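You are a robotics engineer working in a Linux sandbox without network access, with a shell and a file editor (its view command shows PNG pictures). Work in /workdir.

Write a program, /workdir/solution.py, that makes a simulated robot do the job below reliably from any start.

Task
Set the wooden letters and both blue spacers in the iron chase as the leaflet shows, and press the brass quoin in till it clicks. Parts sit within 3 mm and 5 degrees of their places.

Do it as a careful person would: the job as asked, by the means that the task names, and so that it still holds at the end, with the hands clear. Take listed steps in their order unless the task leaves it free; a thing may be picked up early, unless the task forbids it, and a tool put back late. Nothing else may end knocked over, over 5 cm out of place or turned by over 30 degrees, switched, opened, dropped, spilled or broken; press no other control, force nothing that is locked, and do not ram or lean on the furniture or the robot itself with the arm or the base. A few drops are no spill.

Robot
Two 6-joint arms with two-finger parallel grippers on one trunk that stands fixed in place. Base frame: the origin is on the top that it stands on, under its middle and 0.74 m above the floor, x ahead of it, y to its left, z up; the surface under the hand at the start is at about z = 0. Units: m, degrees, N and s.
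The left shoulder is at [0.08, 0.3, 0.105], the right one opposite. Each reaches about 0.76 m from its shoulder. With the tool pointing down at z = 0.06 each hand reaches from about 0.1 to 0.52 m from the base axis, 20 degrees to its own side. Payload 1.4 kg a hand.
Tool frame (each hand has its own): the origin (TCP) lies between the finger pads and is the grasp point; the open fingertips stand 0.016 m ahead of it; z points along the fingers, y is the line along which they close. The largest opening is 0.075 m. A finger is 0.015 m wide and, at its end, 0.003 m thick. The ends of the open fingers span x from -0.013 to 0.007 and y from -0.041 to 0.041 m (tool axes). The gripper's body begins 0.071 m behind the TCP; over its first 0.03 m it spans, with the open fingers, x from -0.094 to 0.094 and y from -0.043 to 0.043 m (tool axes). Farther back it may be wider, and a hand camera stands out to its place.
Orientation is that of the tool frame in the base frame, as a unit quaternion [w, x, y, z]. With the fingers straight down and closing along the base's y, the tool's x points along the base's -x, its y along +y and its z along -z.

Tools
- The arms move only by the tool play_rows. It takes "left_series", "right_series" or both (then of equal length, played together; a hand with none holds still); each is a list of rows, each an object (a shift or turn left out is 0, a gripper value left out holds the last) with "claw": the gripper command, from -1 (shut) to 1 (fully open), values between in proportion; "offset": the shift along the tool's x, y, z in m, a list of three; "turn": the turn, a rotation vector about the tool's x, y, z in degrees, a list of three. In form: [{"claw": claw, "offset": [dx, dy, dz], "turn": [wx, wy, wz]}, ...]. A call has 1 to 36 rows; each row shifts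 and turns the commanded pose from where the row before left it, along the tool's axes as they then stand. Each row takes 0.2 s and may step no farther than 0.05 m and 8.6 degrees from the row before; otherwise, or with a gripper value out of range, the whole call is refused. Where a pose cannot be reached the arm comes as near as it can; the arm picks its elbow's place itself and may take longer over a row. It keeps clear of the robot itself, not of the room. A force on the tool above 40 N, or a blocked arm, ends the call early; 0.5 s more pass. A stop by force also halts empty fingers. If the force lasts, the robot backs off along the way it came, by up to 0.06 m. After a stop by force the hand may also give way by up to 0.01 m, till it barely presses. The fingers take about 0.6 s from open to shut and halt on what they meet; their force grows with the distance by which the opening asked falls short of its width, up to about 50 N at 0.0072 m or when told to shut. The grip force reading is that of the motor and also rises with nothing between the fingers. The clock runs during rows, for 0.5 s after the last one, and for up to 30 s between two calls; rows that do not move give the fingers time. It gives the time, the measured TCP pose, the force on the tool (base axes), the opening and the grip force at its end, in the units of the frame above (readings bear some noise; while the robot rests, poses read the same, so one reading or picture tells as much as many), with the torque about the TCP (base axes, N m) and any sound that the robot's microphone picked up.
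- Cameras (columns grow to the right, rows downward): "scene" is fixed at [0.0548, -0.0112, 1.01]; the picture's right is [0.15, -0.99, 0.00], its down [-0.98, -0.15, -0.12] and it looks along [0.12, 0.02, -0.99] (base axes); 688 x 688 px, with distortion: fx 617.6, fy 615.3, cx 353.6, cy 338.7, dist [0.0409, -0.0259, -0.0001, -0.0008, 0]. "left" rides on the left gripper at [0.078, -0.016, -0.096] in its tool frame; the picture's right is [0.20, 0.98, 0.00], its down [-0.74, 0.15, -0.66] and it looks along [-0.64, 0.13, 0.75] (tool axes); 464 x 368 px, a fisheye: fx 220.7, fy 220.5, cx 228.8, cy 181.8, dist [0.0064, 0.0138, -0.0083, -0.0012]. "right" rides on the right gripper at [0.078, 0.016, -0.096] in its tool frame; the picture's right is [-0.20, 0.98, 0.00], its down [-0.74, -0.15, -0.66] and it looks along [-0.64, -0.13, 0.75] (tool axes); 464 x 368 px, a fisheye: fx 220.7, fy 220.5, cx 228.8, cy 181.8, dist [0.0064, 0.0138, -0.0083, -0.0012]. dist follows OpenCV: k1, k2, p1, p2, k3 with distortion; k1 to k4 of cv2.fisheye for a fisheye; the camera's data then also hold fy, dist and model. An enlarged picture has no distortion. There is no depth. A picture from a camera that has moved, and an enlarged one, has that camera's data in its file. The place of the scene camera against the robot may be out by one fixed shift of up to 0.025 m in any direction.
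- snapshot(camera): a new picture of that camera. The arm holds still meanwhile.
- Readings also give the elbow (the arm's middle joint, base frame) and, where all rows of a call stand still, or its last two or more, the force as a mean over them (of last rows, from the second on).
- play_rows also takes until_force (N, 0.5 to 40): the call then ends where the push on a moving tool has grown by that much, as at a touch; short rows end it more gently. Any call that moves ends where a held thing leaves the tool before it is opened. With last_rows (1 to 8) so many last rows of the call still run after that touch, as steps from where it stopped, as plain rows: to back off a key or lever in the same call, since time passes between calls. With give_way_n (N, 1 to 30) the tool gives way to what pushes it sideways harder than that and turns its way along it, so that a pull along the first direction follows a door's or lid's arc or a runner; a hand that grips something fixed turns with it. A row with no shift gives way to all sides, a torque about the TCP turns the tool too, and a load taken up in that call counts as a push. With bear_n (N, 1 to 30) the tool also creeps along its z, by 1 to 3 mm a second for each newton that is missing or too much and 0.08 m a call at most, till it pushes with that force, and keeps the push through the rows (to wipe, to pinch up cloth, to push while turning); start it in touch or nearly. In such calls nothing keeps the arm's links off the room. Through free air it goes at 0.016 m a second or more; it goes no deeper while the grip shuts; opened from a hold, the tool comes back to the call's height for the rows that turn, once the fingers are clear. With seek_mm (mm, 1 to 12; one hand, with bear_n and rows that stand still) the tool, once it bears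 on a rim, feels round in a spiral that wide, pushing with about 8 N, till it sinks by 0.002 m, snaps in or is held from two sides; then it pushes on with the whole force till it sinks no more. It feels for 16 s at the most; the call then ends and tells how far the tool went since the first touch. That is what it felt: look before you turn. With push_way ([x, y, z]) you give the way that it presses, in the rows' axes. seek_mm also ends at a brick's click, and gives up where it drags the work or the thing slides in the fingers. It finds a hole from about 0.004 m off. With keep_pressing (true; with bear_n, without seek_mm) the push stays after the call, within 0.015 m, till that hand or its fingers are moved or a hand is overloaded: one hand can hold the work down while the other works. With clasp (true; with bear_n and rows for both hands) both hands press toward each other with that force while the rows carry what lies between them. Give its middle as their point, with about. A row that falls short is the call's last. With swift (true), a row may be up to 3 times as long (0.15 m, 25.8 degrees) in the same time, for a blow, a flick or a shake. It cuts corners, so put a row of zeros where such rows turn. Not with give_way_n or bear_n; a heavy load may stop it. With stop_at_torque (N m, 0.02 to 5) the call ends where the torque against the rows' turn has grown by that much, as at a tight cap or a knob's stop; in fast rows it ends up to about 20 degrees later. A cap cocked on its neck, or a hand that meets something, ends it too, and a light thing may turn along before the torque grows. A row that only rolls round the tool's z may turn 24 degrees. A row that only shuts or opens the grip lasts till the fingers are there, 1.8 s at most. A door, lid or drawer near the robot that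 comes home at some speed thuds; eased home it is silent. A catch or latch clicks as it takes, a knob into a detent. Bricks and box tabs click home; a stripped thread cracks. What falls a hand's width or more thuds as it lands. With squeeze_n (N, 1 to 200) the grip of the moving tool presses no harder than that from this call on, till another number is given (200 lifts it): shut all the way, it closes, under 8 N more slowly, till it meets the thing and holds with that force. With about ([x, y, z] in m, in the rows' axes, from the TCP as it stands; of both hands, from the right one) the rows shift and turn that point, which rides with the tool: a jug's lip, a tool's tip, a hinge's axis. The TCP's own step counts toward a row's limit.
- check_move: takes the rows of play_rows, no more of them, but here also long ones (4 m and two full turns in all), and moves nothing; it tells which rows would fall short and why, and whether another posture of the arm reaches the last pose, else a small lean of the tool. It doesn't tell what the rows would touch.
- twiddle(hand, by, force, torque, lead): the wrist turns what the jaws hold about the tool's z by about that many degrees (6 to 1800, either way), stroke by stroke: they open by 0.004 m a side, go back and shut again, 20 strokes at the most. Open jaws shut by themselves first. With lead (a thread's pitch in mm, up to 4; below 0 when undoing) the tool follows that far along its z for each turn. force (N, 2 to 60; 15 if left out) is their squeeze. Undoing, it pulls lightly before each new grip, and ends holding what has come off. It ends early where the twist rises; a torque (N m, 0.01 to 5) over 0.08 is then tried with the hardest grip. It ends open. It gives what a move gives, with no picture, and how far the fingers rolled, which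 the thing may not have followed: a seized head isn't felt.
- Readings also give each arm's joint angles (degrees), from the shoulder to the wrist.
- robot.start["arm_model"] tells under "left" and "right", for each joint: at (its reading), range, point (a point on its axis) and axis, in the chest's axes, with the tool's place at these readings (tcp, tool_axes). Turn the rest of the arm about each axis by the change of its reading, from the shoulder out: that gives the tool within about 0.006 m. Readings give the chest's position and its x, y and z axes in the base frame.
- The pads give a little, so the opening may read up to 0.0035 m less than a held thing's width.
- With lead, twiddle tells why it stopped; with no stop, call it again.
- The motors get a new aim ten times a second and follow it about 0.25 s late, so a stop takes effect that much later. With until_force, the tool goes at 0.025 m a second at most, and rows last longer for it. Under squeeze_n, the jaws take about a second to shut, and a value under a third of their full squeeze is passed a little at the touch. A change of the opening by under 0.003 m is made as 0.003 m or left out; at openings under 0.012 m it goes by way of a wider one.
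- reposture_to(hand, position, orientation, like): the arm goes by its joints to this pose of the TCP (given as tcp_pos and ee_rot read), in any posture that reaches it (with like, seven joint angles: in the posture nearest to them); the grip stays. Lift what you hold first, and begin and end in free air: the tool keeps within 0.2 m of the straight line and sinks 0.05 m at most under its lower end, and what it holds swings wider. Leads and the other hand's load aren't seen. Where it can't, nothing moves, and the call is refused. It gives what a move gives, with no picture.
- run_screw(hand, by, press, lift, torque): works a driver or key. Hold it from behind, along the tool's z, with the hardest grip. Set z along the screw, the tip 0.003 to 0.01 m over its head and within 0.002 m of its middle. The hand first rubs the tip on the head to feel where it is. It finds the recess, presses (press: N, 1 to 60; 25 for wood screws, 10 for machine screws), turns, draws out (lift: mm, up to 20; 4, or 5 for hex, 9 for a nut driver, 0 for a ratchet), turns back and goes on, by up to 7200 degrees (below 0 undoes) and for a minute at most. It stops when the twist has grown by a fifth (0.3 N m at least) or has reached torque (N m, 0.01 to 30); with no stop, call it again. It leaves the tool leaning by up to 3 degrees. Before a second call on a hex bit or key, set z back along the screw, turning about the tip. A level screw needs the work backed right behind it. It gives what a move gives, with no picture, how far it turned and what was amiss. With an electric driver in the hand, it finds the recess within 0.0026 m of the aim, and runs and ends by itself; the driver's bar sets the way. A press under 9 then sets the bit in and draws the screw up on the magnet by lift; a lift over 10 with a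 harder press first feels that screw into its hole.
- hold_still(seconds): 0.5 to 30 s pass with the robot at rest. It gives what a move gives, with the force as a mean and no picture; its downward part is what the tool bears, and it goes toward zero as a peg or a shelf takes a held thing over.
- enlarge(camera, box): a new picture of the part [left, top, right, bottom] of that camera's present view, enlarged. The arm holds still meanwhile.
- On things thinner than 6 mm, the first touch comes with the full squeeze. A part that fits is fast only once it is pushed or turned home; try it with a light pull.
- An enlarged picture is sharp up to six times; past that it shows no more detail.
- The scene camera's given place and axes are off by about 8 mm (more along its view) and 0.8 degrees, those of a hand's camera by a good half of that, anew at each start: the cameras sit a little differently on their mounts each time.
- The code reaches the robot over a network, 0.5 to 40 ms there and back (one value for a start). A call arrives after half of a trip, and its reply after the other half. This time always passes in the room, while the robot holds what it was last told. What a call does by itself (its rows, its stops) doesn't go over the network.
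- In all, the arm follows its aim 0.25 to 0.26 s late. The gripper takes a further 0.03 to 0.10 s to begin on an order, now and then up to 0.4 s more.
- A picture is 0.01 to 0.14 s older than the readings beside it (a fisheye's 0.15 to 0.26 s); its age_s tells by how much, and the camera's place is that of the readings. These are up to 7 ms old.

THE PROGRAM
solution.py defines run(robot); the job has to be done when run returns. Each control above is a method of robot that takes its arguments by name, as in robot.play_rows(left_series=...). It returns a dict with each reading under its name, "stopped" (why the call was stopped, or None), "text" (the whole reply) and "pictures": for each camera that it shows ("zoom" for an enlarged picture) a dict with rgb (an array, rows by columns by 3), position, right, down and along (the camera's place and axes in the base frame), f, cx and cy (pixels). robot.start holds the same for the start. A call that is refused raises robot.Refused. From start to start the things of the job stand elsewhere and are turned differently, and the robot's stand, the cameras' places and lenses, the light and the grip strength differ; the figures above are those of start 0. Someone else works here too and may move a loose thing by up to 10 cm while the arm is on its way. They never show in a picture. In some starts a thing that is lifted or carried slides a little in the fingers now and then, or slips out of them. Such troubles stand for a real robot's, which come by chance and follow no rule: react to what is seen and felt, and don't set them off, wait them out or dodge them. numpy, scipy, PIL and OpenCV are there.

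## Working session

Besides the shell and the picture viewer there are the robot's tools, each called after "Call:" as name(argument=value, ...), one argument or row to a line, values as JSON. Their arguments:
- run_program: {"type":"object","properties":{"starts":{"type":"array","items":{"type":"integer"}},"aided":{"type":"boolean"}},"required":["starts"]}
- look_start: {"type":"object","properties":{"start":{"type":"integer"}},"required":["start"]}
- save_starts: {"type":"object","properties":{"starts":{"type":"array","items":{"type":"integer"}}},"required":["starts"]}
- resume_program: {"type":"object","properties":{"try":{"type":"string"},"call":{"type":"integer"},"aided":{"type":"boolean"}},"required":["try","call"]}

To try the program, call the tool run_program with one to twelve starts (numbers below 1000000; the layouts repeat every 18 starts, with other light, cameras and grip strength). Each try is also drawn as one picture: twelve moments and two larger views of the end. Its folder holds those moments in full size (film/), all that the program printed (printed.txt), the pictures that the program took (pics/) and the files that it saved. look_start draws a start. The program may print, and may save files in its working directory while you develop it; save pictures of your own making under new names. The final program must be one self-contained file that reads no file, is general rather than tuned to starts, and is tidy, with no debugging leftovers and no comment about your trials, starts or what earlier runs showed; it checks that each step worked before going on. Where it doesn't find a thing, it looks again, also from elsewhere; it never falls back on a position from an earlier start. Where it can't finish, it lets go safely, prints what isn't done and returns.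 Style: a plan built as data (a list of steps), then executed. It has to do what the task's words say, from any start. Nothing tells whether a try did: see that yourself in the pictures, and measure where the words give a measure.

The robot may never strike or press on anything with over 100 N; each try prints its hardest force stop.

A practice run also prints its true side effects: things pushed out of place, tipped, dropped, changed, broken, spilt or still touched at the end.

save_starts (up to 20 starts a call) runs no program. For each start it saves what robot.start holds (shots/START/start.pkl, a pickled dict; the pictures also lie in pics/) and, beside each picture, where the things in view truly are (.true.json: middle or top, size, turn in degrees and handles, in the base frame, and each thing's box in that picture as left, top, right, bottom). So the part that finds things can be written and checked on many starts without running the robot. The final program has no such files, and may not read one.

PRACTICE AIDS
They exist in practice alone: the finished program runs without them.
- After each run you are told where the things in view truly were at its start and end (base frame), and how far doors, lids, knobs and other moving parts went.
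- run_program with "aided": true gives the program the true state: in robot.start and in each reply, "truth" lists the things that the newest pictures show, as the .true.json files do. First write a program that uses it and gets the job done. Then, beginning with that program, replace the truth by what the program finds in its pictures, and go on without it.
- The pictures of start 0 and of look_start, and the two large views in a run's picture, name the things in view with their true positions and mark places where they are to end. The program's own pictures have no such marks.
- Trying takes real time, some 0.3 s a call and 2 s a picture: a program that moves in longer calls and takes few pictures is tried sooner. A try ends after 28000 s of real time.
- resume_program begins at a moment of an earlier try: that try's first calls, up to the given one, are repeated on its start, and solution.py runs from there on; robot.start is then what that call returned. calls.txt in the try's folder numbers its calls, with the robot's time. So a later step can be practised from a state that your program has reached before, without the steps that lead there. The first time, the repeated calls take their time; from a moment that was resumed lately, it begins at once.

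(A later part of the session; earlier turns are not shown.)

Call:
run_program(
  starts=[110,79,83,102,77,101],
  aided=true,
)

```text
start 110: the program ran to its end; ended at 1918 s after 1613 calls; force stops 0; side effects: none; picture: runs/039_start110/film.png
truly, at the start (base frame, m): blue spacer middle [0.373, 0.196, 0.01], turned -157.0 degrees; letter e block middle [0.387, 0.138, 0.012], turned 46.0 degrees; letter l block middle [0.357, -0.338, 0.012], turned 175.0 degrees; letter i block middle [0.387, -0.158, 0.012], turned -57.0 degrees; letter g block middle [0.208, 0.218, 0.012], turned 66.0 degrees; letter a block middle [0.174, -0.021, 0.012], turned 54.0 degrees; letter r block middle [0.24, -0.28, 0.012], turned -79.0 degrees; letter f block middle [0.371, 0.046, 0.012], turned 168.0 degrees; blue spacer middle [0.364, -0.06, 0.01], turned 146.0 degrees; spring quoin middle [0.264, -0.206, 0.01], turned -73.0 degrees; paper fence middle [0.427, 0.31, 0.008], turned -90.0 degrees; thumb nut middle [0.342, 0.305, 0.008], turned -90.0 degrees; bearing block middle [0.348, 0.37, 0.018], turned -88.0 degrees; bearing cap middle [0.442, 0.37, 0.008], turned -93.0 degrees; bearing block middle [0.348, 0.43, 0.018], turned -88.0 degrees; thumb nut middle [0.257, 0.305, 0.008], turned -90.0 degrees
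truly, at the end (base frame, m): blue spacer middle [0.277, 0.078, 0.016], turned 90.0 degrees; letter e block middle [0.277, 0.056, 0.018], turned -90.0 degrees; letter l block middle [0.277, 0.036, 0.018], turned -90.0 degrees; letter i block middle [0.277, 0.02, 0.018], turned -90.0 degrees; letter g block middle [0.277, 0.0, 0.018], turned -90.0 degrees; letter a block middle [0.277, -0.028, 0.018], turned -90.0 degrees; letter r block middle [0.277, -0.055, 0.018], turned -90.0 degrees; letter f block middle [0.277, -0.076, 0.018], turned -90.0 degrees; blue spacer middle [0.277, -0.096, 0.016], turned 90.0 degrees; spring quoin middle [0.277, -0.119, 0.016], turned 90.0 degrees; bearing block middle [0.256, 0.43, 0.018], turned -92.0 degrees; bearing block middle [0.256, 0.37, 0.018], turned -92.0 degrees; bearing block middle [0.348, 0.43, 0.018], turned -88.0 degrees; gumming roller middle [0.247, 0.876, 0.03], turned -90.0 degrees; bearing block middle [0.348, 0.37, 0.018], turned -88.0 degrees; thumb nut middle [0.257, 0.305, 0.008], turned -90.0 degrees
Done.

start 79: the program ran to its end; ended at 858 s after 696 calls; force stops 0; side effects: none; picture: runs/039_start79/film.png
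truly, at the start (base frame, m): blue spacer middle [0.302, 0.012, 0.01], turned -76.0 degrees; letter e block middle [0.276, 0.255, 0.012], turned -119.0 degrees; letter l block middle [0.273, -0.299, 0.012], turned -76.0 degrees; letter i block middle [0.335, 0.341, 0.012], turned 131.0 degrees; letter g block middle [0.396, 0.244, 0.012], turned 114.0 degrees; letter a block middle [0.343, -0.182, 0.012], turned 48.0 degrees; letter r block middle [0.353, 0.157, 0.012], turned -6.0 degrees; letter f block middle [0.389, 0.071, 0.012], turned 158.0 degrees; blue spacer middle [0.361, 0.017, 0.01], turned 116.0 degrees; spring quoin middle [0.288, -0.108, 0.01], turned -111.0 degrees; paper fence middle [0.377, 0.41, 0.008], turned -90.0 degrees; thumb nut middle [0.292, 0.405, 0.008], turned -90.0 degrees; bearing cap middle [0.392, 0.47, 0.008], turned -93.0 degrees; bearing block middle [0.298, 0.47, 0.018], turned -88.0 degrees; thumb nut middle [0.207, 0.405, 0.008], turned -90.0 degrees; bearing cap middle [0.392, 0.53, 0.008], turned -93.0 degrees
truly, at the end (base frame, m): blue spacer middle [0.227, 0.178, 0.016], turned -90.0 degrees; letter e block middle [0.227, 0.156, 0.018], turned -90.0 degrees; letter l block middle [0.227, 0.135, 0.018], turned -90.0 degrees; letter i block middle [0.227, 0.12, 0.018], turned 90.0 degrees; letter g block middle [0.227, 0.1, 0.018], turned -90.0 degrees; letter a block middle [0.227, 0.072, 0.018], turned -90.0 degrees; letter r block middle [0.227, 0.045, 0.018], turned -90.0 degrees; letter f block middle [0.227, 0.024, 0.018], turned -90.0 degrees; blue spacer middle [0.227, 0.004, 0.016], turned 90.0 degrees; spring quoin middle [0.227, -0.019, 0.016], turned -90.0 degrees; bearing block middle [0.206, 0.53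, 0.018], turned -92.0 degrees; bearing block middle [0.206, 0.47, 0.018], turned -92.0 degrees; bearing block middle [0.298, 0.53, 0.018], turned -88.0 degrees; bearing block middle [0.298, 0.47, 0.018], turned -88.0 degrees; thumb nut middle [0.207, 0.405, 0.008], turned -90.0 degrees; thumb nut middle [0.292, 0.405, 0.008], turned -90.0 degrees
set the A in place 6: the A was not found
Done.

start 83: the program ran to its end; ended at 1156 s after 992 calls; force stops 0; side effects: none; picture: runs/039_start83/film.png
truly, at the start (base frame, m): blue spacer middle [0.185, 0.051, 0.01], turned 34.0 degrees; letter e block middle [0.203, 0.117, 0.012], turned 74.0 degrees; letter l block middle [0.141, -0.189, 0.012], turned -159.0 degrees; letter i block middle [0.421, 0.094, 0.012], turned -134.0 degrees; letter g block middle [0.366, 0.128, 0.012], turned -21.0 degrees; letter a block middle [0.226, -0.191, 0.012], turned 160.0 degrees; letter r block middle [0.149, -0.081, 0.012], turned 34.0 degrees; letter f block middle [0.378, 0.226, 0.012], turned -173.0 degrees; blue spacer middle [0.312, -0.212, 0.01], turned 157.0 degrees; spring quoin middle [0.288, -0.367, 0.01], turned -46.0 degrees; paper fence middle [0.427, 0.31, 0.008], turned -90.0 degrees; thumb nut middle [0.342, 0.305, 0.008], turned -90.0 degrees; bearing block middle [0.348, 0.37, 0.018], turned -88.0 degrees; bearing cap middle [0.442, 0.37, 0.008], turned -93.0 degrees; bearing block middle [0.348, 0.43, 0.018], turned -88.0 degrees; thumb nut middle [0.257, 0.305, 0.008], turned -90.0 degrees
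truly, at the end (base frame, m): blue spacer middle [0.277, 0.078, 0.016], turned -90.0 degrees; letter e block middle [0.277, 0.056, 0.018], turned -90.0 degrees; letter l block middle [0.277, 0.036, 0.018], turned -90.0 degrees; letter i block middle [0.277, 0.02, 0.018], turned -90.0 degrees; letter g block middle [0.277, 0.0, 0.018], turned -90.0 degrees; letter a block middle [0.277, -0.028, 0.018], turned -90.0 degrees; letter r block middle [0.277, -0.055, 0.018], turned -90.0 degrees; letter f block middle [0.277, -0.076, 0.018], turned -90.0 degrees; blue spacer middle [0.277, -0.096, 0.016], turned 90.0 degrees; spring quoin middle [0.301, -0.386, 0.01], turned 135.0 degrees; bearing block middle [0.256, 0.43, 0.018], turned -92.0 degrees; bearing block middle [0.256, 0.37, 0.018], turned -92.0 degrees; bearing block middle [0.348, 0.43, 0.018], turned -88.0 degrees; bearing block middle [0.348, 0.37, 0.018], turned -88.0 degrees; thumb nut middle [0.257, 0.305, 0.008], turned -90.0 degrees; bearing cap middle [0.442, 0.43, 0.008], turned -93.0 degrees
set the F in place 8: the F is not where it was
set the quoin in place 10: the quoin was not found
set the quoin in place 10: the quoin was not found
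set the quoin in place 10: the right arm stopped: stopped in row 9 (right hand): the held thing left the tool; the commanded pose is now the measured one
set the quoin in place 10: the quoin was not found
set the quoin in place 10: the quoin was not found
Not done: find the right hand, set the quoin in place 10, press the quoin in

start 102: the program ran to its end; ended at 1100 s after 943 calls; force stops 0; side effects: none; picture: runs/039_start102/film.png
truly, at the start (base frame, m): blue spacer middle [0.311, 0.173, 0.01], turned 34.0 degrees; letter e block middle [0.298, 0.028, 0.012], turned 117.0 degrees; letter l block middle [0.132, -0.049, 0.012], turned -42.0 degrees; letter i block middle [0.173, -0.187, 0.012], turned -16.0 degrees; letter g block middle [0.39, 0.216, 0.012], turned 75.0 degrees; letter a block middle [0.276, 0.337, 0.012], turned -30.0 degrees; letter r block middle [0.375, 0.07, 0.012], turned -176.0 degrees; letter f block middle [0.279, 0.276, 0.012], turned -37.0 degrees; blue spacer middle [0.321, -0.173, 0.01], turned -157.0 degrees; spring quoin middle [0.334, -0.052, 0.01], turned 74.0 degrees; paper fence middle [0.377, 0.41, 0.008], turned -90.0 degrees; thumb nut middle [0.292, 0.405, 0.008], turned -90.0 degrees; bearing cap middle [0.392, 0.47, 0.008], turned -93.0 degrees; bearing block middle [0.298, 0.47, 0.018], turned -88.0 degrees; leaflet middle [0.559, 0.119, 0.133], turned -97.0 degrees; thumb nut middle [0.207, 0.405, 0.008], turned -90.0 degrees
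truly, at the end (base frame, m): blue spacer middle [0.227, 0.178, 0.016], turned -90.0 degrees; letter e block middle [0.227, 0.156, 0.018], turned -91.0 degrees; letter l block middle [0.227, 0.133, 0.016], turned 89.0 degrees; letter i block middle [0.227, 0.113, 0.018], turned 90.0 degrees; letter g block middle [0.39, 0.216, 0.012], turned 75.0 degrees; letter a block middle [0.276, 0.337, 0.012], turned -30.0 degrees; letter r block middle [0.375, 0.07, 0.012], turned -176.0 degrees; letter f block middle [0.279, 0.276, 0.012], turned -37.0 degrees; blue spacer middle [0.321, -0.173, 0.01], turned -157.0 degrees; spring quoin middle [0.334, -0.052, 0.01], turned 74.0 degrees; bearing block middle [0.206, 0.53, 0.018], turned -92.0 degrees; bearing block middle [0.206, 0.47, 0.018], turned -92.0 degrees; bearing block middle [0.298, 0.53, 0.018], turned -88.0 degrees; bearing block middle [0.298, 0.47, 0.018], turned -88.0 degrees; thumb nut middle [0.207, 0.405, 0.008], turned -90.0 degrees; thumb nut middle [0.292, 0.405, 0.008], turned -90.0 degrees
set the I in place 4: the I has shifted in the fingers
set the L in place 3: the L was not found
set the L in place 3: the L was not found
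set the L in place 3: the L was not found
set the L in place 3: the L was not found
set the L in place 3: the L was not found
set the L in place 3: the L was not found
set the L in place 3: the L was not found
set the L in place 3: the L was not found
set the L in place 3: the L was not found
set the L in place 3: the L was not found
set the L in place 3: the L was not found
set the L in place 3: the L was not found
set the L in place 3: the L was not found
set the L in place 3: the L was not found
set the L in place 3: the L was not found
set the L in place 3: the L was not found
set the L in place 3: the L was not found
set the L in place 3: the L was not found
set the L in place 3: the L was not found
set the L in place 3: the L was not found
set the L in place 3: the L was not found
Not done: set the L in place 3, set the I in place 4, set the G in place 5, set the A in place 6, set the R in place 7, set the F in place 8, set the spacer in place 9, set the quoin in place 10, press the quoin in

start 77: the program ran to its end; ended at 782 s after 571 calls; force stops 0; side effects: none; picture: runs/039_start77/film.png
truly, at the start (base frame, m): blue spacer middle [0.135, 0.197, 0.01], turned 162.0 degrees; letter e block middle [0.302, 0.343, 0.012], turned 100.0 degrees; letter l block middle [0.326, -0.164, 0.012], turned 140.0 degrees; letter i block middle [0.348, 0.129, 0.012], turned -50.0 degrees; letter g block middle [0.182, 0.112, 0.012], turned -62.0 degrees; letter a block middle [0.187, 0.195, 0.012], turned 15.0 degrees; letter r block middle [0.159, 0.031, 0.012], turned 92.0 degrees; letter f block middle [0.403, 0.402, 0.012], turned -119.0 degrees; blue spacer middle [0.373, -0.017, 0.01], turned 17.0 degrees; spring quoin middle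 [0.295, -0.042, 0.01], turned 82.0 degrees; paper fence middle [0.427, 0.46, 0.008], turned -90.0 degrees; thumb nut middle [0.342, 0.455, 0.008], turned -90.0 degrees; leaflet middle [0.583, 0.167, 0.133], turned -84.0 degrees; thumb nut middle [0.257, 0.455, 0.008], turned -90.0 degrees; bearing block middle [0.348, 0.52, 0.018], turned -88.0 degrees; bearing cap middle [0.442, 0.52, 0.008], turned -93.0 degrees
truly, at the end (base frame, m): blue spacer middle [0.277, 0.054, 0.016], turned -90.0 degrees; letter e block middle [0.277, 0.206, 0.018], turned -90.0 degrees; letter l block middle [0.277, 0.186, 0.018], turned -90.0 degrees; letter i block middle [0.277, 0.17, 0.018], turned -90.0 degrees; letter g block middle [0.277, 0.15, 0.018], turned -90.0 degrees; letter a block middle [0.277, 0.122, 0.018], turned -90.0 degrees; letter r block middle [0.277, 0.095, 0.018], turned -90.0 degrees; letter f block middle [0.277, 0.074, 0.018], turned -90.0 degrees; blue spacer middle [0.277, 0.228, 0.016], turned 90.0 degrees; spring quoin middle [0.277, 0.031, 0.016], turned 90.0 degrees; bearing block middle [0.256, 0.58, 0.018], turned -92.0 degrees; bearing block middle [0.256, 0.52, 0.018], turned -92.0 degrees; thumb nut middle [0.257, 0.455, 0.008], turned -90.0 degrees; bearing block middle [0.348, 0.58, 0.018], turned -88.0 degrees; bearing block middle [0.348, 0.52, 0.018], turned -88.0 degrees; thumb nut middle [0.342, 0.455, 0.008], turned -90.0 degrees
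Done.

start 101: the program ran to its end; ended at 675 s after 497 calls; force stops 0; side effects: none; picture: runs/039_start101/film.png
truly, at the start (base frame, m): blue spacer middle [0.185, 0.051, 0.01], turned 34.0 degrees; letter e block middle [0.203, 0.117, 0.012], turned 74.0 degrees; letter l block middle [0.141, -0.189, 0.012], turned -159.0 degrees; letter i block middle [0.421, 0.094, 0.012], turned -134.0 degrees; letter g block middle [0.366, 0.128, 0.012], turned -21.0 degrees; letter a block middle [0.226, -0.191, 0.012], turned 160.0 degrees; letter r block middle [0.149, -0.081, 0.012], turned 34.0 degrees; letter f block middle [0.378, 0.226, 0.012], turned -173.0 degrees; blue spacer middle [0.312, -0.212, 0.01], turned 157.0 degrees; spring quoin middle [0.288, -0.367, 0.01], turned -46.0 degrees; paper fence middle [0.427, 0.31, 0.008], turned -90.0 degrees; thumb nut middle [0.342, 0.305, 0.008], turned -90.0 degrees; bearing block middle [0.348, 0.37, 0.018], turned -88.0 degrees; bearing cap middle [0.442, 0.37, 0.008], turned -93.0 degrees; bearing block middle [0.348, 0.43, 0.018], turned -88.0 degrees; thumb nut middle [0.257, 0.305, 0.008], turned -90.0 degrees
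truly, at the end (base frame, m): blue spacer middle [0.277, 0.078, 0.016], turned -90.0 degrees; letter e block middle [0.277, 0.056, 0.018], turned -90.0 degrees; letter l block middle [0.277, 0.036, 0.018], turned -90.0 degrees; letter i block middle [0.277, 0.02, 0.018], turned -90.0 degrees; letter g block middle [0.277, 0.0, 0.018], turned -90.0 degrees; letter a block middle [0.277, -0.028, 0.018], turned -90.0 degrees; letter r block middle [0.277, -0.055, 0.018], turned -90.0 degrees; letter f block middle [0.277, -0.076, 0.018], turned -90.0 degrees; blue spacer middle [0.277, -0.096, 0.016], turned -90.0 degrees; spring quoin middle [0.277, -0.119, 0.016], turned 89.0 degrees; bearing block middle [0.256, 0.43, 0.018], turned -92.0 degrees; bearing block middle [0.256, 0.37, 0.018], turned -92.0 degrees; bearing block middle [0.348, 0.43, 0.018], turned -88.0 degrees; bearing block middle [0.348, 0.37, 0.018], turned -88.0 degrees; thumb nut middle [0.257, 0.305, 0.008], turned -90.0 degrees; bearing cap middle [0.442, 0.43, 0.008], turned -93.0 degrees
Done.
```

```bash
cd /workdir && grep -nE "PLAN|TROUBLE|EXAMINE|UNSEEN|NOTE|REFUSED" runs/039_start83/dbg.txt | cut -c1-250
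```

```text
4:[ 32  13.8 p26]   UNSEEN [('spring quoin', [0.288, -0.367, 0.01], -46.0, 0)]
13:[ 54  54.4 p38]   UNSEEN [('spring quoin', [0.288, -0.367, 0.01], -46.0, 0)]
22:[ 76  79.5 p50]   UNSEEN [('spring quoin', [0.288, -0.367, 0.01], -46.0, 0)]
23:[ 76  79.5 p50] PLAN 0 spacer direct left cost 0.0 0.0 w 36 from [208.66  53.92   0.  ] 35 to [302.05  76.84   6.  ] -90 up [0. 0. 1.] [0. 0. 1.] t 1.3
58:[116 125.7 p70]   UNSEEN [('spring quoin', [0.288, -0.367, 0.01], -46.0, 0)]
59:[116 125.7 p70] PLAN 1 E direct left cost 0.57 0.56 w 36 from [226.12 120.29   0.  ] 75 to [302.04  54.68   6.  ] -90 up [0. 0. 1.] [0. 0. 1.] t 0.2
109:[166 181.0 p95]   UNSEEN [('spring quoin', [0.288, -0.367, 0.01], -46.0, 0)]
110:[166 181.0 p95] PLAN 2 L stopover left cost 13.31 3.07 w 36 from [ 163.59 -186.15    0.  ] -159 to [206.  44.   0.] -120 up [0. 0. 1.] [0. 0. 1.] t 3.7
145:[207 227.6 p116]   UNSEEN [('spring quoin', [0.288, -0.367, 0.01], -46.0, 0)]
146:[207 227.6 p116] PLAN 2 L direct left cost 0.0 0.0 w 36 from [204.67  43.8    0.  ] -121 to [302.03  32.07   6.  ] -90 up [0. 0. 1.] [0. 0. 1.] t 0.0
187:[251 274.4 p138]   UNSEEN [('spring quoin', [0.288, -0.367, 0.01], -46.0, 0)]
188:[251 274.4 p138] PLAN 3 I direct left cost 0.0 0.0 w 36 from [448.29  99.05   0.  ] 47 to [302.02  18.02   6.  ] 90 up [0. 0. 1.] [0. 0. 1.] t 0.2
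235:[299 324.9 p162]   UNSEEN [('spring quoin', [0.288, -0.367, 0.01], -46.0, 0)]
236:[299 324.9 p162] PLAN 4 G direct left cost 0.0 0.0 w 36 from [392.31 132.66   0.  ] -21 to [302.01  -4.73   6.  ] -90 up [0. 0. 1.] [0. 0. 1.] t 0.2
286:[349 375.6 p187]   UNSEEN [('spring quoin', [0.288, -0.367, 0.01], -46.0, 0)]
287:[349 375.6 p187] PLAN 5 A direct right cost 0.0 0.0 w 36 from [ 249.7  -187.79    0.  ] 160 to [302.   -29.67   6.  ] -90 up [0. 0. 1.] [0. 0. 1.] t 0.2
331:[389 424.9 p204]   UNSEEN [('spring quoin', [0.288, -0.367, 0.01], -46.0, 0)]
342:[411 449.4 p207] EXAMINE 4 [('quoin', 0.35, 0.0, [-1.0, 0.0, -0.0], 'TRUE err [ 0.65 -0.04 -0.  ] yaw -0.3 tilt 0')]
345:[425 459.6 p218]   UNSEEN [('spring quoin', [0.288, -0.367, 0.01], -46.0, 0)]
346:[425 459.6 p218] PLAN 6 R direct left cost 0.0 0.0 w 36 from [172.06 -77.46   0.  ] 34 to [301.99 -56.25   6.  ] -90 up [0. 0. 1.] [0. 0. 1.] t 0.2
385:[467 508.1 p238]   UNSEEN [('spring quoin', [0.288, -0.367, 0.01], -46.0, 0)]
386:[467 508.1 p238] PLAN 7 F stopover left cost 0.48 0.0 w 18 from [403.73 231.51   0.  ] -173 to [210.  92.   0.] 0 up [0. 0. 1.] [0. 0. 1.] t 2.9
415:[503 554.9 p256]   UNSEEN [('spring quoin', [0.288, -0.367, 0.01], -46.0, 0)]
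416:[503 554.9 p256] PLAN 7 F direct right cost 0.0 0.0 w 36 from [208.6   92.89   0.  ] -1 to [301.98 -78.     6.  ] -90 up [0. 0. 1.] [0. 0. 1.] t 0.0
420:[508 567.7 p257] TROUBLE the F is not where it was
423:[518 578.4 p263]   UNSEEN [('spring quoin', [0.288, -0.367, 0.01], -46.0, 0)]
434:[540 603.3 p266] EXAMINE 4 []
435:[540 603.3 p266] PLAN 7 F direct left cost 0.31 0.0 w 36 from [191.84  -1.82   0.  ] -1 to [301.98 -78.     6.  ] -90 up [0. 0. 1.] [0. 0. 1.] t 0.0
470:[585 657.8 p287]   UNSEEN [('spring quoin', [0.288, -0.367, 0.01], -46.0, 0)]
471:[585 657.8 p287] PLAN 8 spacer stopover right cost 2.17 0.6 w 22 from [ 337.02 -209.01    0.  ] 157 to [210. -92.   0.] 60 up [0. 0. 1.] [0. 0. 1.] t 5.0
503:[623 704.4 p306]   UNSEEN [('spring quoin', [0.288, -0.367, 0.01], -46.0, 0)]
504:[623 704.4 p306] PLAN 8 spacer direct right cost 0.0 0.0 w 36 from [206.23 -91.86   0.  ] 60 to [301.97 -98.15   6.  ] 90 up [0. 0. 1.] [0. 0. 1.] t 0.0
539:[662 746.5 p325]   UNSEEN [('spring quoin', [0.288, -0.367, 0.01], -46.0, 0)]
545:[674 762.8 p330]   UNSEEN [('spring quoin', [0.288, -0.367, 0.01], -46.0, 0)]
556:[696 787.1 p333] EXAMINE 4 []
557:[696 787.1 p333] TROUBLE the quoin was not found
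560:[710 800.1 p343]   UNSEEN [('spring quoin', [0.288, -0.367, 0.01], -46.0, 0)]
569:[734 826.5 p357]   UNSEEN [('spring quoin', [0.288, -0.367, 0.01], -46.0, 0)]
575:[752 843.4 p368]   UNSEEN [('spring quoin', [0.288, -0.367, 0.01], -46.0, 0)]
581:[770 860.0 p379]   UNSEEN [('spring quoin', [0.288, -0.367, 0.01], -46.0, 0)]
590:[793 886.4 p392]   UNSEEN [('spring quoin', [0.288, -0.367, 0.01], -46.0, 0)]
596:[813 903.1 p405]   UNSEEN [('spring quoin', [0.288, -0.367, 0.01], -46.0, 0)]
602:[825 920.2 p410]   UNSEEN [('spring quoin', [0.288, -0.367, 0.01], -46.0, 0)]
611:[842 945.4 p417]   UNSEEN [('spring quoin', [0.288, -0.367, 0.01], -46.0, 0)]
622:[864 969.9 p420] EXAMINE 4 []
623:[864 969.9 p420] TROUBLE the quoin was not found
626:[879 982.9 p431]   UNSEEN [('spring quoin', [0.288, -0.367, 0.01], -46.0, 0)]
635:[902 1009.2 p444]   UNSEEN [('spring quoin', [0.288, -0.367, 0.01], -46.0, 0)]
641:[912 1026.0 p447] PLAN 9 quoin stopover right cost 2.93 0.6 w 20 from [ 313.94 -367.9     0.  ] 135 to [200. -96.   0.] 0 up [0. 0. 1.] [0. 0. 1.] t 3.0
653:[923 1048.7 p450] NOTE play_rows stopped in row 9 (right hand): the held thing left the tool; the commanded pose is now the measured one ['stopped in row 9 (right hand): the held thing left the tool; the commanded pose is now the measured one']
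654:[923 1048.7 p450] TROUBLE the right arm stopped: stopped in row 9 (right hand): the held thing left the tool; the commanded pose is now the measured one
658:[933 1059.5 p454]   UNSEEN [('spring quoin', [0.301, -0.386, 0.01], 135.0, 90)]
668:[946 1081.1 p457] EXAMINE 4 []
669:[946 1081.1 p457] TROUBLE the quoin was not found
672:[954 1094.8 p461]   UNSEEN [('spring quoin', [0.301, -0.386, 0.01], 135.0, 90)]
681:[971 1120.1 p468]   UNSEEN [('spring quoin', [0.301, -0.386, 0.01], 135.0, 90)]
691:[984 1141.1 p471] EXAMINE 4 []
692:[984 1141.1 p471] TROUBLE the quoin was not found
695:[992 1155.7 p475]   UNSEEN [('spring quoin', [0.301, -0.386, 0.01], 135.0, 90)]
```

```bash
cd /workdir && grep -nE "PLAN|TROUBLE|EXAMINE|NOTE|REFUSED" runs/039_start102/dbg.txt | cut -c1-250 | head -20
```

```text
20:[ 63  73.3 p37] PLAN 0 spacer direct left cost 0.01 0.0 w 36 from [312.4  161.09   0.  ] 34 to [228.78 160.4    6.  ] -90 up [0. 0. 1.] [0. 0. 1.] t 0.6
68:[111 127.0 p52] PLAN 1 E stopover left cost 0.34 0.0 w 22 from [300.13  15.35   0.  ] 117 to [316.   6.   0.] 0 up [0. 0. 1.] [0. 0. 1.] t 3.9
97:[139 168.4 p62] PLAN 1 E direct left cost 0.0 0.0 w 36 from [315.47   6.     0.  ] 0 to [228.82 132.55   6.  ] -90 up [0. 0. 1.] [0. 0. 1.] t 0.0
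132:[170 211.4 p73] PLAN 2 L stopover right cost 0.08 0.0 w 20 from [133.3 -61.7   0. ] -42 to [152. -98.   0.] -90 up [0. 0. 1.] [0. 0. 1.] t 1.3
161:[198 250.1 p83] PLAN 2 L direct left cost 0.0 0.0 w 36 from [151.88 -98.36   0.  ] -91 to [228.85 117.89   6.  ] -90 up [0. 0. 1.] [0. 0. 1.] t 0.0
202:[233 296.3 p96] PLAN 3 I direct right cost 4.7 0.56 w 36 from [ 174.74 -200.7     0.  ] 164 to [228.88 102.12   6.  ] -90 up [0. 0. 1.] [0. 0. 1.] t 4.1
225:[252 326.2 p103] TROUBLE the I has shifted in the fingers
234:[267 349.4 p106] PLAN 3 I stopover right cost 0.44 0.0 w 12 from [136.08 108.81   0.  ] 89 to [ 162. -106.    0.] 60 up [0. 0. 1.] [0. 0. 1.] t 4.0
264:[304 394.2 p116] PLAN 3 I direct left cost 0.0 0.0 w 36 from [ 161.37 -106.11    0.  ] 60 to [228.88 102.11   6.  ] 90 up [0. 0. 1.] [0. 0. 1.] t 0.0
361:[392 492.1 p149] EXAMINE 3 []
362:[392 492.1 p149] TROUBLE the L was not found
373:[418 520.6 p155] EXAMINE 3 []
374:[418 520.6 p155] TROUBLE the L was not found
385:[444 548.5 p161] EXAMINE 3 []
386:[444 548.5 p161] TROUBLE the L was not found
397:[470 576.5 p167] EXAMINE 3 []
398:[470 576.5 p167] TROUBLE the L was not found
409:[496 603.9 p173] EXAMINE 3 []
410:[496 603.9 p173] TROUBLE the L was not found
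421:[522 631.9 p179] EXAMINE 3 []
```

```bash
cd /workdir && sed -n 185,362p runs/039_start102/dbg.txt | grep -v locate | cut -c1-230
```

```text
[218 277.4 p90]   go l [228.85 120.05  45.48] miss [ 0.28 -0.08 -0.07 -0.13 -0.04 -0.09] F [-0.1, 0.6, 1.7]
[219 277.4 p91]   held L 1.0 slid [0. 0. 0. 0. 0. 0.] in chase [-50.05   0.24  18.47] [ 0.02 -0.19 -0.08] TRUE err [-0.04  0.02 -1.13] yaw 0.0 tilt 1
[220 279.9 p91]   go l [228.85 120.05  33.08] miss [-0.28  0.54  0.36 -0.81 -0.51  0.29] F [0.4, -1.0, 5.2]
[221 279.9 p92]   held L 1.0 slid [0. 0. 0. 0. 0. 0.] in chase [-50.74   0.06   6.36] [ 0.55 -0.76  0.21] TRUE err [-0.33 -0.18 -1.24] yaw 0.3 tilt 1
[222 282.1 p92]   go l [228.83 126.51  33.78] miss [-0.09 -2.    0.18 -0.24 -0.01 -0.2 ] F [-0.3, -0.4, 0.7]
[223 282.1 p93]   held L 1.0 slid [0. 0. 0. 0. 0. 0.] in chase [-54.28  -0.04   6.62] [-0.02 -0.38 -0.1 ] TRUE err [-0.32 -0.72 -0.98] yaw 0.0 tilt 1
[224 283.7 p93]   push l [-0.   2.5 -0. ] F [-1.3, -2.0, 0.5]
[225 283.7 p94]   held L 1.0 slid [0. 0. 0. 0. 0. 0.] in chase [-55.17   0.24   6.84] [-0.11 -0.37  0.08] TRUE err [-0.02 -0.83 -0.76] yaw 0.2 tilt 1
[226 285.4 p94]   go l [229.12 125.01  33.91] miss [-0.22 -0.16 -0.02 -0.04  0.07 -0.02] F [-0.9, -0.3, -0.8]
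[227 286.5 p94]   open 48.0 47.800000000000004 0.0
[228 288.6 p94]   go l [228.91 124.86  73.  ] miss [-0.39  0.51 -1.57  0.15  0.05 -0.54] F [0.3, -0.4, -2.3]
[233 296.3 p96] SURVEY loose [('F', 0.85), ('spacer', 0.9), ('quoin', 0.98), ('R', 0.87), ('G', 0.92), ('A', 0.78), ('I', 0.75)] odd []
[233 296.3 p96]   row [('spacer', 0.97, 0.0, 0.0), ('E', 0.89, -0.2, 0.0), ('L', 0.65, -0.0, 0.0)]
[233 296.3 p96] PLAN 3 I direct right cost 4.7 0.56 w 36 from [ 174.74 -200.7     0.  ] 164 to [228.88 102.12   6.  ] -90 up [0. 0. 1.] [0. 0. 1.] t 4.1
[234 301.4 p96]   open 48.0 48.599999999999994 0.0
[237 308.6 p96]   go r [ 170.41 -199.48   73.  ] miss [0.6  0.62 1.59 0.2  0.07 0.01] F [2.0, 0.9, 1.6]
[238 308.6 p97]   see I [ 0.06  0.02  0.    0.    0.   -0.53]
[239 311.0 p97]   go r [ 170.49 -199.42   44.61] miss [ 0.1  -0.36  0.32  0.15  0.29 -0.18] F [-0.7, 1.3, 1.2]
[240 311.0 p98]   see I [ 0.11 -0.04  0.    0.    0.    0.49]
[241 313.2 p98]   go r [ 170.58 -199.49   28.61] miss [ 0.09 -0.68 -0.56  0.09  0.18 -0.03] F [0.5, -0.4, 1.8]
[242 313.2 p99]   see I [-0.06 -0.03  0.    0.    0.   -0.98]
[243 314.5 p99]   open 0 35.1 56.5
[244 316.8 p99]   go r [ 170.58 -200.26   73.  ] miss [ 0.26  0.12  0.85 -0.06  0.02  0.09] F [-0.8, 0.3, -2.2]
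[245 316.8 p100]   held I 1.0 slid [0. 0. 0. 0. 0. 0.] in chase [268.22 -54.02  46.07] [ 0.12 -0.03 74.24] TRUE err [ 0.24  0.6  -0.53] yaw 0.3 tilt 0
[247 321.5 p100]   go r [228.88  97.89  73.  ] miss [-1.7  -0.56  0.7  -0.04  0.2   0.01] F [-2.0, -5.2, -2.0]
[248 321.5 p101]   held I 1.0 slid [0. 0. 0. 0. 0. 0.] in chase [-32.57  -3.37  44.12] [-0.34 -0.56  0.3 ] TRUE err [-0.55  0.6  -0.48] yaw 0.4 tilt 1
[249 323.7 p101]   go r [228.88  97.89  60.31] miss [-0.33 -0.68 -2.04 -0.31 -0.43  0.15] F [0.4, 2.3, 0.4]
[250 323.7 p102]   held I 0.52 slid [ 7.48  0.   -3.1   0.   18.16  0.  ] in chase [-26.45  -0.7   32.2 ] [  0.5  -18.39   0.22] TRUE err [-1.05 -4.03  0.02] yaw 0.3 tilt 1
[251 326.2 p102]   go r [228.89  97.43  58.65] miss [ 0.92 -0.57 -1.8  -0.42  0.29 -0.54] F [1.0, 3.0, 0.3]
[252 326.2 p103] TROUBLE the I has shifted in the fingers
[253 327.4 p103]   open 0 35.1 57.1
[257 333.5 p103]   go r [138. 100.  73.] miss [-0.32  0.23 -0.13 -0.24 -0.08 -0.1 ] F [1.6, 3.2, 0.7]
[258 336.1 p103]   go r [138.   100.    27.46] miss [-0.16 -2.12  0.27 -0.82  0.15 -0.3 ] F [0.2, -0.4, 4.2]
[259 337.6 p103]   go r [137.84  97.88  27.74] miss [ 0.08  0.38  0.35  0.07 -0.01 -0.  ] F [0.0, 0.8, 1.5]
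[260 338.7 p103]   open 47.1 47.0 0.1
[261 341.1 p103]   go r [137.94  98.3   73.  ] miss [ 0.59  0.72  0.32  0.02 -0.39 -0.14] F [-0.6, -0.7, -2.0]
[267 349.4 p106] SURVEY loose [('F', 0.85), ('spacer', 0.9), ('quoin', 0.98), ('R', 0.87), ('G', 0.92), ('A', 0.78), ('I', 0.76)] odd []
[267 349.4 p106]   row [('spacer', 0.97, 0.0, 0.0), ('E', 0.9, -0.2, 0.0), ('L', 0.65, -0.0, 0.0)]
[267 349.4 p106] PLAN 3 I stopover right cost 0.44 0.0 w 12 from [136.08 108.81   0.  ] 89 to [ 162. -106.    0.] 60 up [0. 0. 1.] [0. 0. 1.] t 4.0
[268 354.6 p106]   open 23.8 24.0 0.0
[271 362.9 p106]   go r [133.08 108.84  73.  ] miss [-1.3   0.26  0.01  0.28  0.08  0.46] F [-0.5, -4.8, -1.9]
[272 362.9 p107]   see I [ 0.32 -0.22  0.    0.    0.   -0.  ]
[273 365.4 p107]   go r [133.4  108.62  43.5 ] miss [ 0.54  2.61  2.48  0.71 -0.67 -0.17] F [0.7, 1.8, 2.0]
[274 365.4 p108]   see I [ 0.09 -0.06  0.    0.    0.    0.03]
[275 367.6 p108]   go r [133.49 108.55  27.5 ] miss [-0.04  0.55  1.62  0.8  -0.7  -0.25] F [0.4, 2.1, 2.3]
[276 367.6 p109]   see I [ 0.03 -0.    0.    0.    0.    0.1 ]
[277 368.9 p109]   open 0 11.1 56.7
[278 371.2 p109]   go r [133.   109.85  74.31] miss [-0.08 -0.76 -0.63 -1.02  0.05 -0.01] F [-1.0, -3.1, -2.2]
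[279 371.2 p110]   held I 1.0 slid [0. 0. 0. 0. 0. 0.] in chase [-40.68 -92.55  43.53] [-0.1  -0.34 -0.9 ] TRUE err [-0.79  0.52  0.93] yaw 0.2 tilt 1
[288 371.2 p110]   via 1
[290 376.9 p110]   go r [ 158.94 -104.23   74.22] miss [-0.29 -0.77 -0.94 -0.1  -0.07  0.09] F [1.1, 1.9, -0.7]
[291 376.9 p111]   held I 1.0 slid [0. 0. 0. 0. 0. 0.] in chase [174.31 -65.88  44.53] [  0.39   0.03 -30.08] TRUE err [ 0.15  0.51 -0.07] yaw 0.0 tilt 1
[292 379.6 p111]   go r [ 158.94 -104.23   35.22] miss [-0.02  0.61  0.31  0.49  0.32 -0.17] F [0.0, -1.0, 1.3]
[293 379.6 p112]   held I 1.0 slid [0. 0. 0. 0. 0. 0.] in chase [172.83 -68.65   6.03] [ -0.61   0.23 -30.07] TRUE err [-0.43 -0.09  0.43] yaw 0.0 tilt 1
[294 381.8 p112]   go r [ 158.94 -104.23   28.22] miss [-0.51  0.14  1.37 -0.56  0.92  0.03] F [-0.6, -1.2, 2.0]
[295 381.8 p113]   held I 1.0 slid [0. 0. 0. 0. 0. 0.] in chase [173.25 -68.15   0.47] [ -0.79  -0.73 -30.06] TRUE err [-0.85 -0.35 -0.13] yaw 0.0 tilt 2
[296 383.4 p113]   go r [ 158.51 -103.85   29.72] miss [ 0.02  0.01 -0.    0.01 -0.   -0.01] F [0.5, 0.6, -0.6]
[297 384.6 p113]   open 23.8 24.0 0.1
[298 386.9 p113]   go r [ 158.17 -103.66   73.  ] miss [-0.1   0.39 -0.22 -0.25 -0.06  0.02] F [-0.2, -1.1, -1.3]
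[304 394.2 p116] SURVEY loose [('F', 0.85), ('spacer', 0.9), ('quoin', 0.98), ('R', 0.87), ('G', 0.92), ('A', 0.78), ('I', 0.72)] odd []
[304 394.2 p116]   row [('spacer', 0.96, 0.0, 0.0), ('E', 0.89, -0.2, 0.0), ('L', 0.66, -0.0, 0.0)]
[304 394.2 p116] PLAN 3 I direct left cost 0.0 0.0 w 36 from [ 161.37 -106.11    0.  ] 60 to [228.88 102.11   6.  ] 90 up [0. 0. 1.] [0. 0. 1.] t 0.0
[305 395.6 p116]   open 48.0 47.800000000000004 0.1
[309 404.8 p116]   go l [ 162.88 -103.52   73.  ] miss [-2.68  1.93 -0.06  0.87  0.35  0.5 ] F [0.3, 4.0, -1.0]
[310 404.8 p117]   see I [ 0.05 -0.08  0.    0.    0.    0.16]
[311 407.2 p117]   go l [ 162.93 -103.6    43.5 ] miss [-0.82 -0.72  1.98  0.04 -0.15  0.1 ] F [0.0, -1.7, 1.7]
[312 407.2 p118]   see I [ 0.02 -0.04  0.    0.    0.    0.19]
[313 409.5 p118]   go l [ 162.94 -103.64   27.5 ] miss [-0.04  0.64 -1.48 -0.23 -0.46 -0.13] F [0.2, -1.9, 0.6]
[314 409.5 p119]   see I [ 0.03 -0.03  0.    0.    0.   -0.37]
[315 410.7 p119]   open 0 34.8 56.7
[316 413.0 p119]   go l [ 162.36 -102.5    73.  ] miss [-0.06 -0.5  -2.14  0.78 -0.03  0.07] F [1.0, 1.6, -1.9]
[317 413.0 p120]   held I 1.0 slid [0. 0. 0. 0. 0. 0.] in chase [173.87 -68.4   44.83] [  0.22   0.56 -30.26] TRUE err [-0.36 -1.15  0.23] yaw -0.2 tilt 1
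[319 416.3 p120]   go l [228.87 105.81  73.  ] miss [ 0.3   0.33 -1.35  0.5  -0.21 -0.34] F [1.3, -3.6, 0.9]
[320 416.3 p121]   held I 1.0 slid [0. 0. 0. 0. 0. 0.] in chase [-35.97   0.77  46.09] [ 0.27  0.55 -0.06] TRUE err [-0.54 -0.21 -1.51] yaw 0.0 tilt 1
[321 418.6 p121]   go l [228.87 105.81  57.99] miss [ 0.32 -0.09  0.62 -0.4  -0.47 -0.1 ] F [1.7, -0.2, 1.2]
[322 418.6 p122]   held I 1.0 slid [0. 0. 0. 0. 0. 0.] in chase [-34.39   0.47  33.14] [ 0.52 -0.42 -0.04] TRUE err [ 0.12 -0.6  -1.46] yaw 0.1 tilt 1
[323 420.8 p122]   go l [228.87 105.81  43.99] miss [-0.37  1.02 -0.64  0.29 -0.05  0.04] F [1.2, 0.3, 2.2]
[324 420.8 p123]   held I 1.0 slid [0. 0. 0. 0. 0. 0.] in chase [-35.23  -0.2   17.77] [0.09 0.16 0.01] TRUE err [-0.47 -0.87 -1.83] yaw 0.1 tilt 1
[325 423.1 p123]   go l [228.87 105.81  31.59] miss [ 0.82  0.59 10.29 -0.53 -0.93  0.09] F [0.0, -1.6, 11.8]
[326 423.1 p124]   held I 1.0 slid [0. 0. 0. 0. 0. 0.] in chase [-34.92   1.16  16.74] [ 0.96 -0.54  0.02] TRUE err [-0.28 -1.04 -1.86] yaw 0.1 tilt 1
[327 424.9 p124]   go l [228.87 105.81  43.99] miss [ 0.79 -0.19 -0.01 -0.85 -1.15  0.51] F [1.0, -1.3, 0.5]
[328 424.9 p125]   held I 1.0 slid [0. 0. 0. 0. 0. 0.] in chase [-34.87   0.86  18.12] [ 1.03 -0.67  0.51] TRUE err [ 0.4  -0.07 -1.49] yaw 0.6 tilt 1
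[329 427.3 p125]   go l [228.87 105.81  31.59] miss [ 0.78 -1.48  9.59 -0.15 -0.3   0.14] F [-3.4, 1.1, 10.3]
[330 427.3 p126]   held I 1.0 slid [0. 0. 0. 0. 0. 0.] in chase [-33.02   1.38  16.38] [ 0.42 -0.2   0.26] TRUE err [ 0.05 -1.01 -1.22] yaw 0.4 tilt 0
[331 429.2 p126]   go l [230.07 105.81  43.99] miss [-0.25 -0.82  0.65 -0.15 -0.38 -0.16] F [-0.2, -1.9, -0.3]
[332 429.2 p127]   held I 1.0 slid [0. 0. 0. 0. 0. 0.] in chase [-33.45   1.26  18.41] [ 0.33 -0.23 -0.11] TRUE err [-0.06 -0.57 -0.19] yaw -0.0 tilt 0
[333 431.6 p127]   go l [230.07 105.81  31.59] miss [ 0.01 -0.5  10.35 -1.17 -1.1  -0.15] F [-0.6, -1.9, 10.8]
[334 431.6 p128]   held I 1.0 slid [0. 0. 0. 0. 0. 0.] in chase [-33.36   1.54  16.77] [ 1.08 -1.24 -0.12] TRUE err [ 0.08 -0.46 -0.83] yaw -0.0 tilt 1
[335 433.5 p128]   go l [227.67 105.81  43.99] miss [ 2.04 -0.68 -0.35 -1.4  -1.15 -0.08] F [1.0, -0.7, 0.1]
[336 433.5 p129]   held I 1.0 slid [0. 0. 0. 0. 0. 0.] in chase [-33.43   1.42  17.95] [ 1.13 -1.38 -0.1 ] TRUE err [-0.06 -0.36 -0.65] yaw -0.0 tilt 2
[337 435.1 p129]   go l [227.67 105.81  43.99] miss [ 1.62 -0.89 -0.65 -1.48 -0.96 -0.12] F [0.4, 0.1, 1.2]
[338 435.1 p130]   held I 1.0 slid [0. 0. 0. 0. 0. 0.] in chase [-33.35   1.21  17.9 ] [ 1.03 -1.43 -0.1 ] TRUE err [-0.24 -0.44 -0.71] yaw -0.0 tilt 2
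[339 436.7 p130]   go l [227.67 105.81  43.99] miss [ 1.21 -0.11 -0.56 -1.31 -0.84 -0.12] F [0.8, -1.2, 0.3]
[340 436.7 p131]   held I 1.0 slid [0. 0. 0. 0. 0. 0.] in chase [-33.55   0.87  17.99] [ 0.94 -1.39 -0.1 ] TRUE err [ 0.44 -0.25 -0.61] yaw -0.0 tilt 1
[341 438.4 p131]   go l [227.67 105.81  43.99] miss [ 1.35 -0.61 -0.57 -1.43 -0.84 -0.12] F [0.0, -1.2, 1.0]
[342 438.4 p132]   held I 1.0 slid [0. 0. 0. 0. 0. 0.] in chase [-33.66   0.63  17.98] [ 0.86 -1.37 -0.1 ] TRUE err [ 0.21 -1.14 -0.63] yaw -0.0 tilt 1
[343 440.8 p132]   go l [227.67 105.81  31.59] miss [ 2.5  -7.11  7.59 -1.5   0.03  0.47] F [-1.6, -0.3, 6.6]
[344 440.8 p133]   held I 1.0 slid [0. 0. 0. 0. 0. 0.] in chase [-29.05   1.74  14.32] [ 0.07 -1.13  0.61] TRUE err [ 0.49  2.21 -0.28] yaw 0.7 tilt 2
[345 443.3 p133]   go l [229.47 105.81  43.99] miss [ 1.02 -3.61 -0.16 -1.06 -0.15 -0.38] F [0.9, -1.9, 0.1]
[346 443.3 p134]   held I 1.0 slid [0. 0. 0. 0. 0. 0.] in chase [-27.42   1.11  17.76] [ 0.04 -1.66 -0.5 ] TRUE err [-0.14 -0.32 -0.85] yaw 0.6 tilt 2
[347 445.5 p134]   go l [229.47 105.81  43.99] miss [-0.5  -0.86  0.22 -0.19 -0.05 -0.23] F [1.1, -0.2, 0.4]
[348 445.5 p135]   held I 1.0 slid [0. 0. 0. 0. 0. 0.] in chase [-33.5   -0.06  18.45] [ 0.01 -0.22 -0.26] TRUE err [-0.31 -0.53 -1.15] yaw -0.2 tilt 1
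[349 448.0 p135]   go l [229.47 105.81  31.59] miss [ 1.1  -5.67  8.05 -2.22 -1.3  -0.35] F [-2.7, -3.6, 8.1]
[350 448.0 p136]   held I 1.0 slid [0. 0. 0. 0. 0. 0.] in chase [-29.51   1.16  14.92] [ 1.16 -1.93 -0.28] TRUE err [ 0.68  1.82 -0.69] yaw 0.8 tilt 2
[351 450.4 p136]   go l [228.27 105.81  43.99] miss [-0.03 -0.45  0.42 -0.79 -0.44 -0.04] F [-0.8, 0.5, -1.3]
[352 450.4 p137]   held I 1.0 slid [0. 0. 0. 0. 0. 0.] in chase [-33.54   0.12  18.18] [ 0.5  -0.86  0.02] TRUE err [-0.22 -0.36 -0.42] yaw 0.1 tilt 1
[353 452.8 p137]   go l [228.27 105.81  31.59] miss [ 0.6  -1.11  1.72  0.54  0.44  0.21] F [-1.3, 1.8, 2.0]
[354 452.8 p138]   held I 1.0 slid [0. 0. 0. 0. 0. 0.] in chase [-33.55   0.09   7.93] [-0.41  0.48  0.28] TRUE err [-0.08 -0.61 -1.67] yaw 0.4 tilt 1
[355 455.1 p138]   go l [228.86 112.3   32.29] miss [-0.16 -5.9   1.65 -0.72  0.36  0.08] F [-0.6, -4.0, 1.9]
[356 455.1 p139]   held I 1.0 slid [0. 0. 0. 0. 0. 0.] in chase [-33.44   0.21   8.25] [-0.27 -1.01  0.06] TRUE err [ 0.02 -0.43 -1.35] yaw 0.2 tilt 1
[357 456.7 p139]   push l [-0.   2.5 -0. ] F [-0.1, -3.6, 1.7]
[358 456.7 p140]   held I 1.0 slid [0. 0. 0. 0. 0. 0.] in chase [-33.39   0.15   8.4 ] [-0.47 -1.32 -0.02] TRUE err [-0.   -0.43 -1.2 ] yaw 0.1 tilt 2
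[359 458.3 p140]   push l [-0.   2.5 -0. ] F [-0.6, -4.9, 2.7]
[360 458.3 p141]   held I 1.0 slid [0. 0. 0. 0. 0. 0.] in chase [-33.23   0.26   8.43] [-0.39 -1.97 -0.04] TRUE err [ 0.1  -0.45 -1.18] yaw 0.1 tilt 2
[361 459.9 p141]   push l [-0.   2.5 -0. ] F [0.3, -5.0, 2.1]
[362 459.9 p142]   held I 1.0 slid [0. 0. 0. 0. 0. 0.] in chase [-33.11   0.26   8.58] [-0.38 -2.51 -0.07] TRUE err [ 0.09 -0.46 -1.03] yaw 0.0 tilt 3
[363 461.6 p142]   push l [-0.   2.5 -0. ] F [-0.6, -5.5, 2.7]
[364 461.6 p143]   held I 1.0 slid [0. 0. 0. 0. 0. 0.] in chase [-33.08   0.2    8.81] [-0.63 -2.99 -0.12] TRUE err [ 0.08 -0.4  -0.8 ] yaw -0.0 tilt 3
[365 463.4 p143]   go l [229.37 105.61  34.18] miss [ 0.84 -1.78 -0.24 -0.43 -0.18 -0.03] F [-0.5, -0.9, 0.1]
[366 464.5 p143]   open 48.0 47.800000000000004 0.1
[367 466.7 p143]   go l [229.11 103.8   73.  ] miss [ 0.38  0.34  1.11  0.54 -0.08 -0.04] F [-1.0, 0.1, -2.2]
[374 474.4 p147] SURVEY loose [('F', 0.85), ('spacer', 0.9), ('quoin', 0.98), ('R', 0.87), ('G', 0.92), ('A', 0.78), ('I', 0.54)] odd [[('L', -0.09), ('L', 1.0), ('L', 0.39)]]
[374 474.4 p147]   row [('spacer', 0.99, 0.0, 0.0), ('E', 0.92, 0.2, 0.0)]
[374 474.4 p147]   UNSEEN [('letter l block', [0.227, 0.133, 0.016], 89.0, 90)]
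[375 476.2 p147]   open 75.0 74.80000000000001 0.1
[378 484.1 p147]   go l [231.27 163.93  85.  ] miss [ 0.84 -2.09  0.79 -0.47  0.13  0.43] F [2.4, -1.0, 1.1]
[380 485.1 p148]   open 75.0 74.80000000000001 0.0
[389 485.1 p148]   via 1
[391 492.1 p148]   go l [190.66 124.56  85.  ] miss [ 0.35 -0.53 -0.19 -0.22 -0.15  0.61] F [1.7, -1.7, 1.0]
[392 492.1 p149] EXAMINE 3 []
[392 492.1 p149] TROUBLE the L was not found
```

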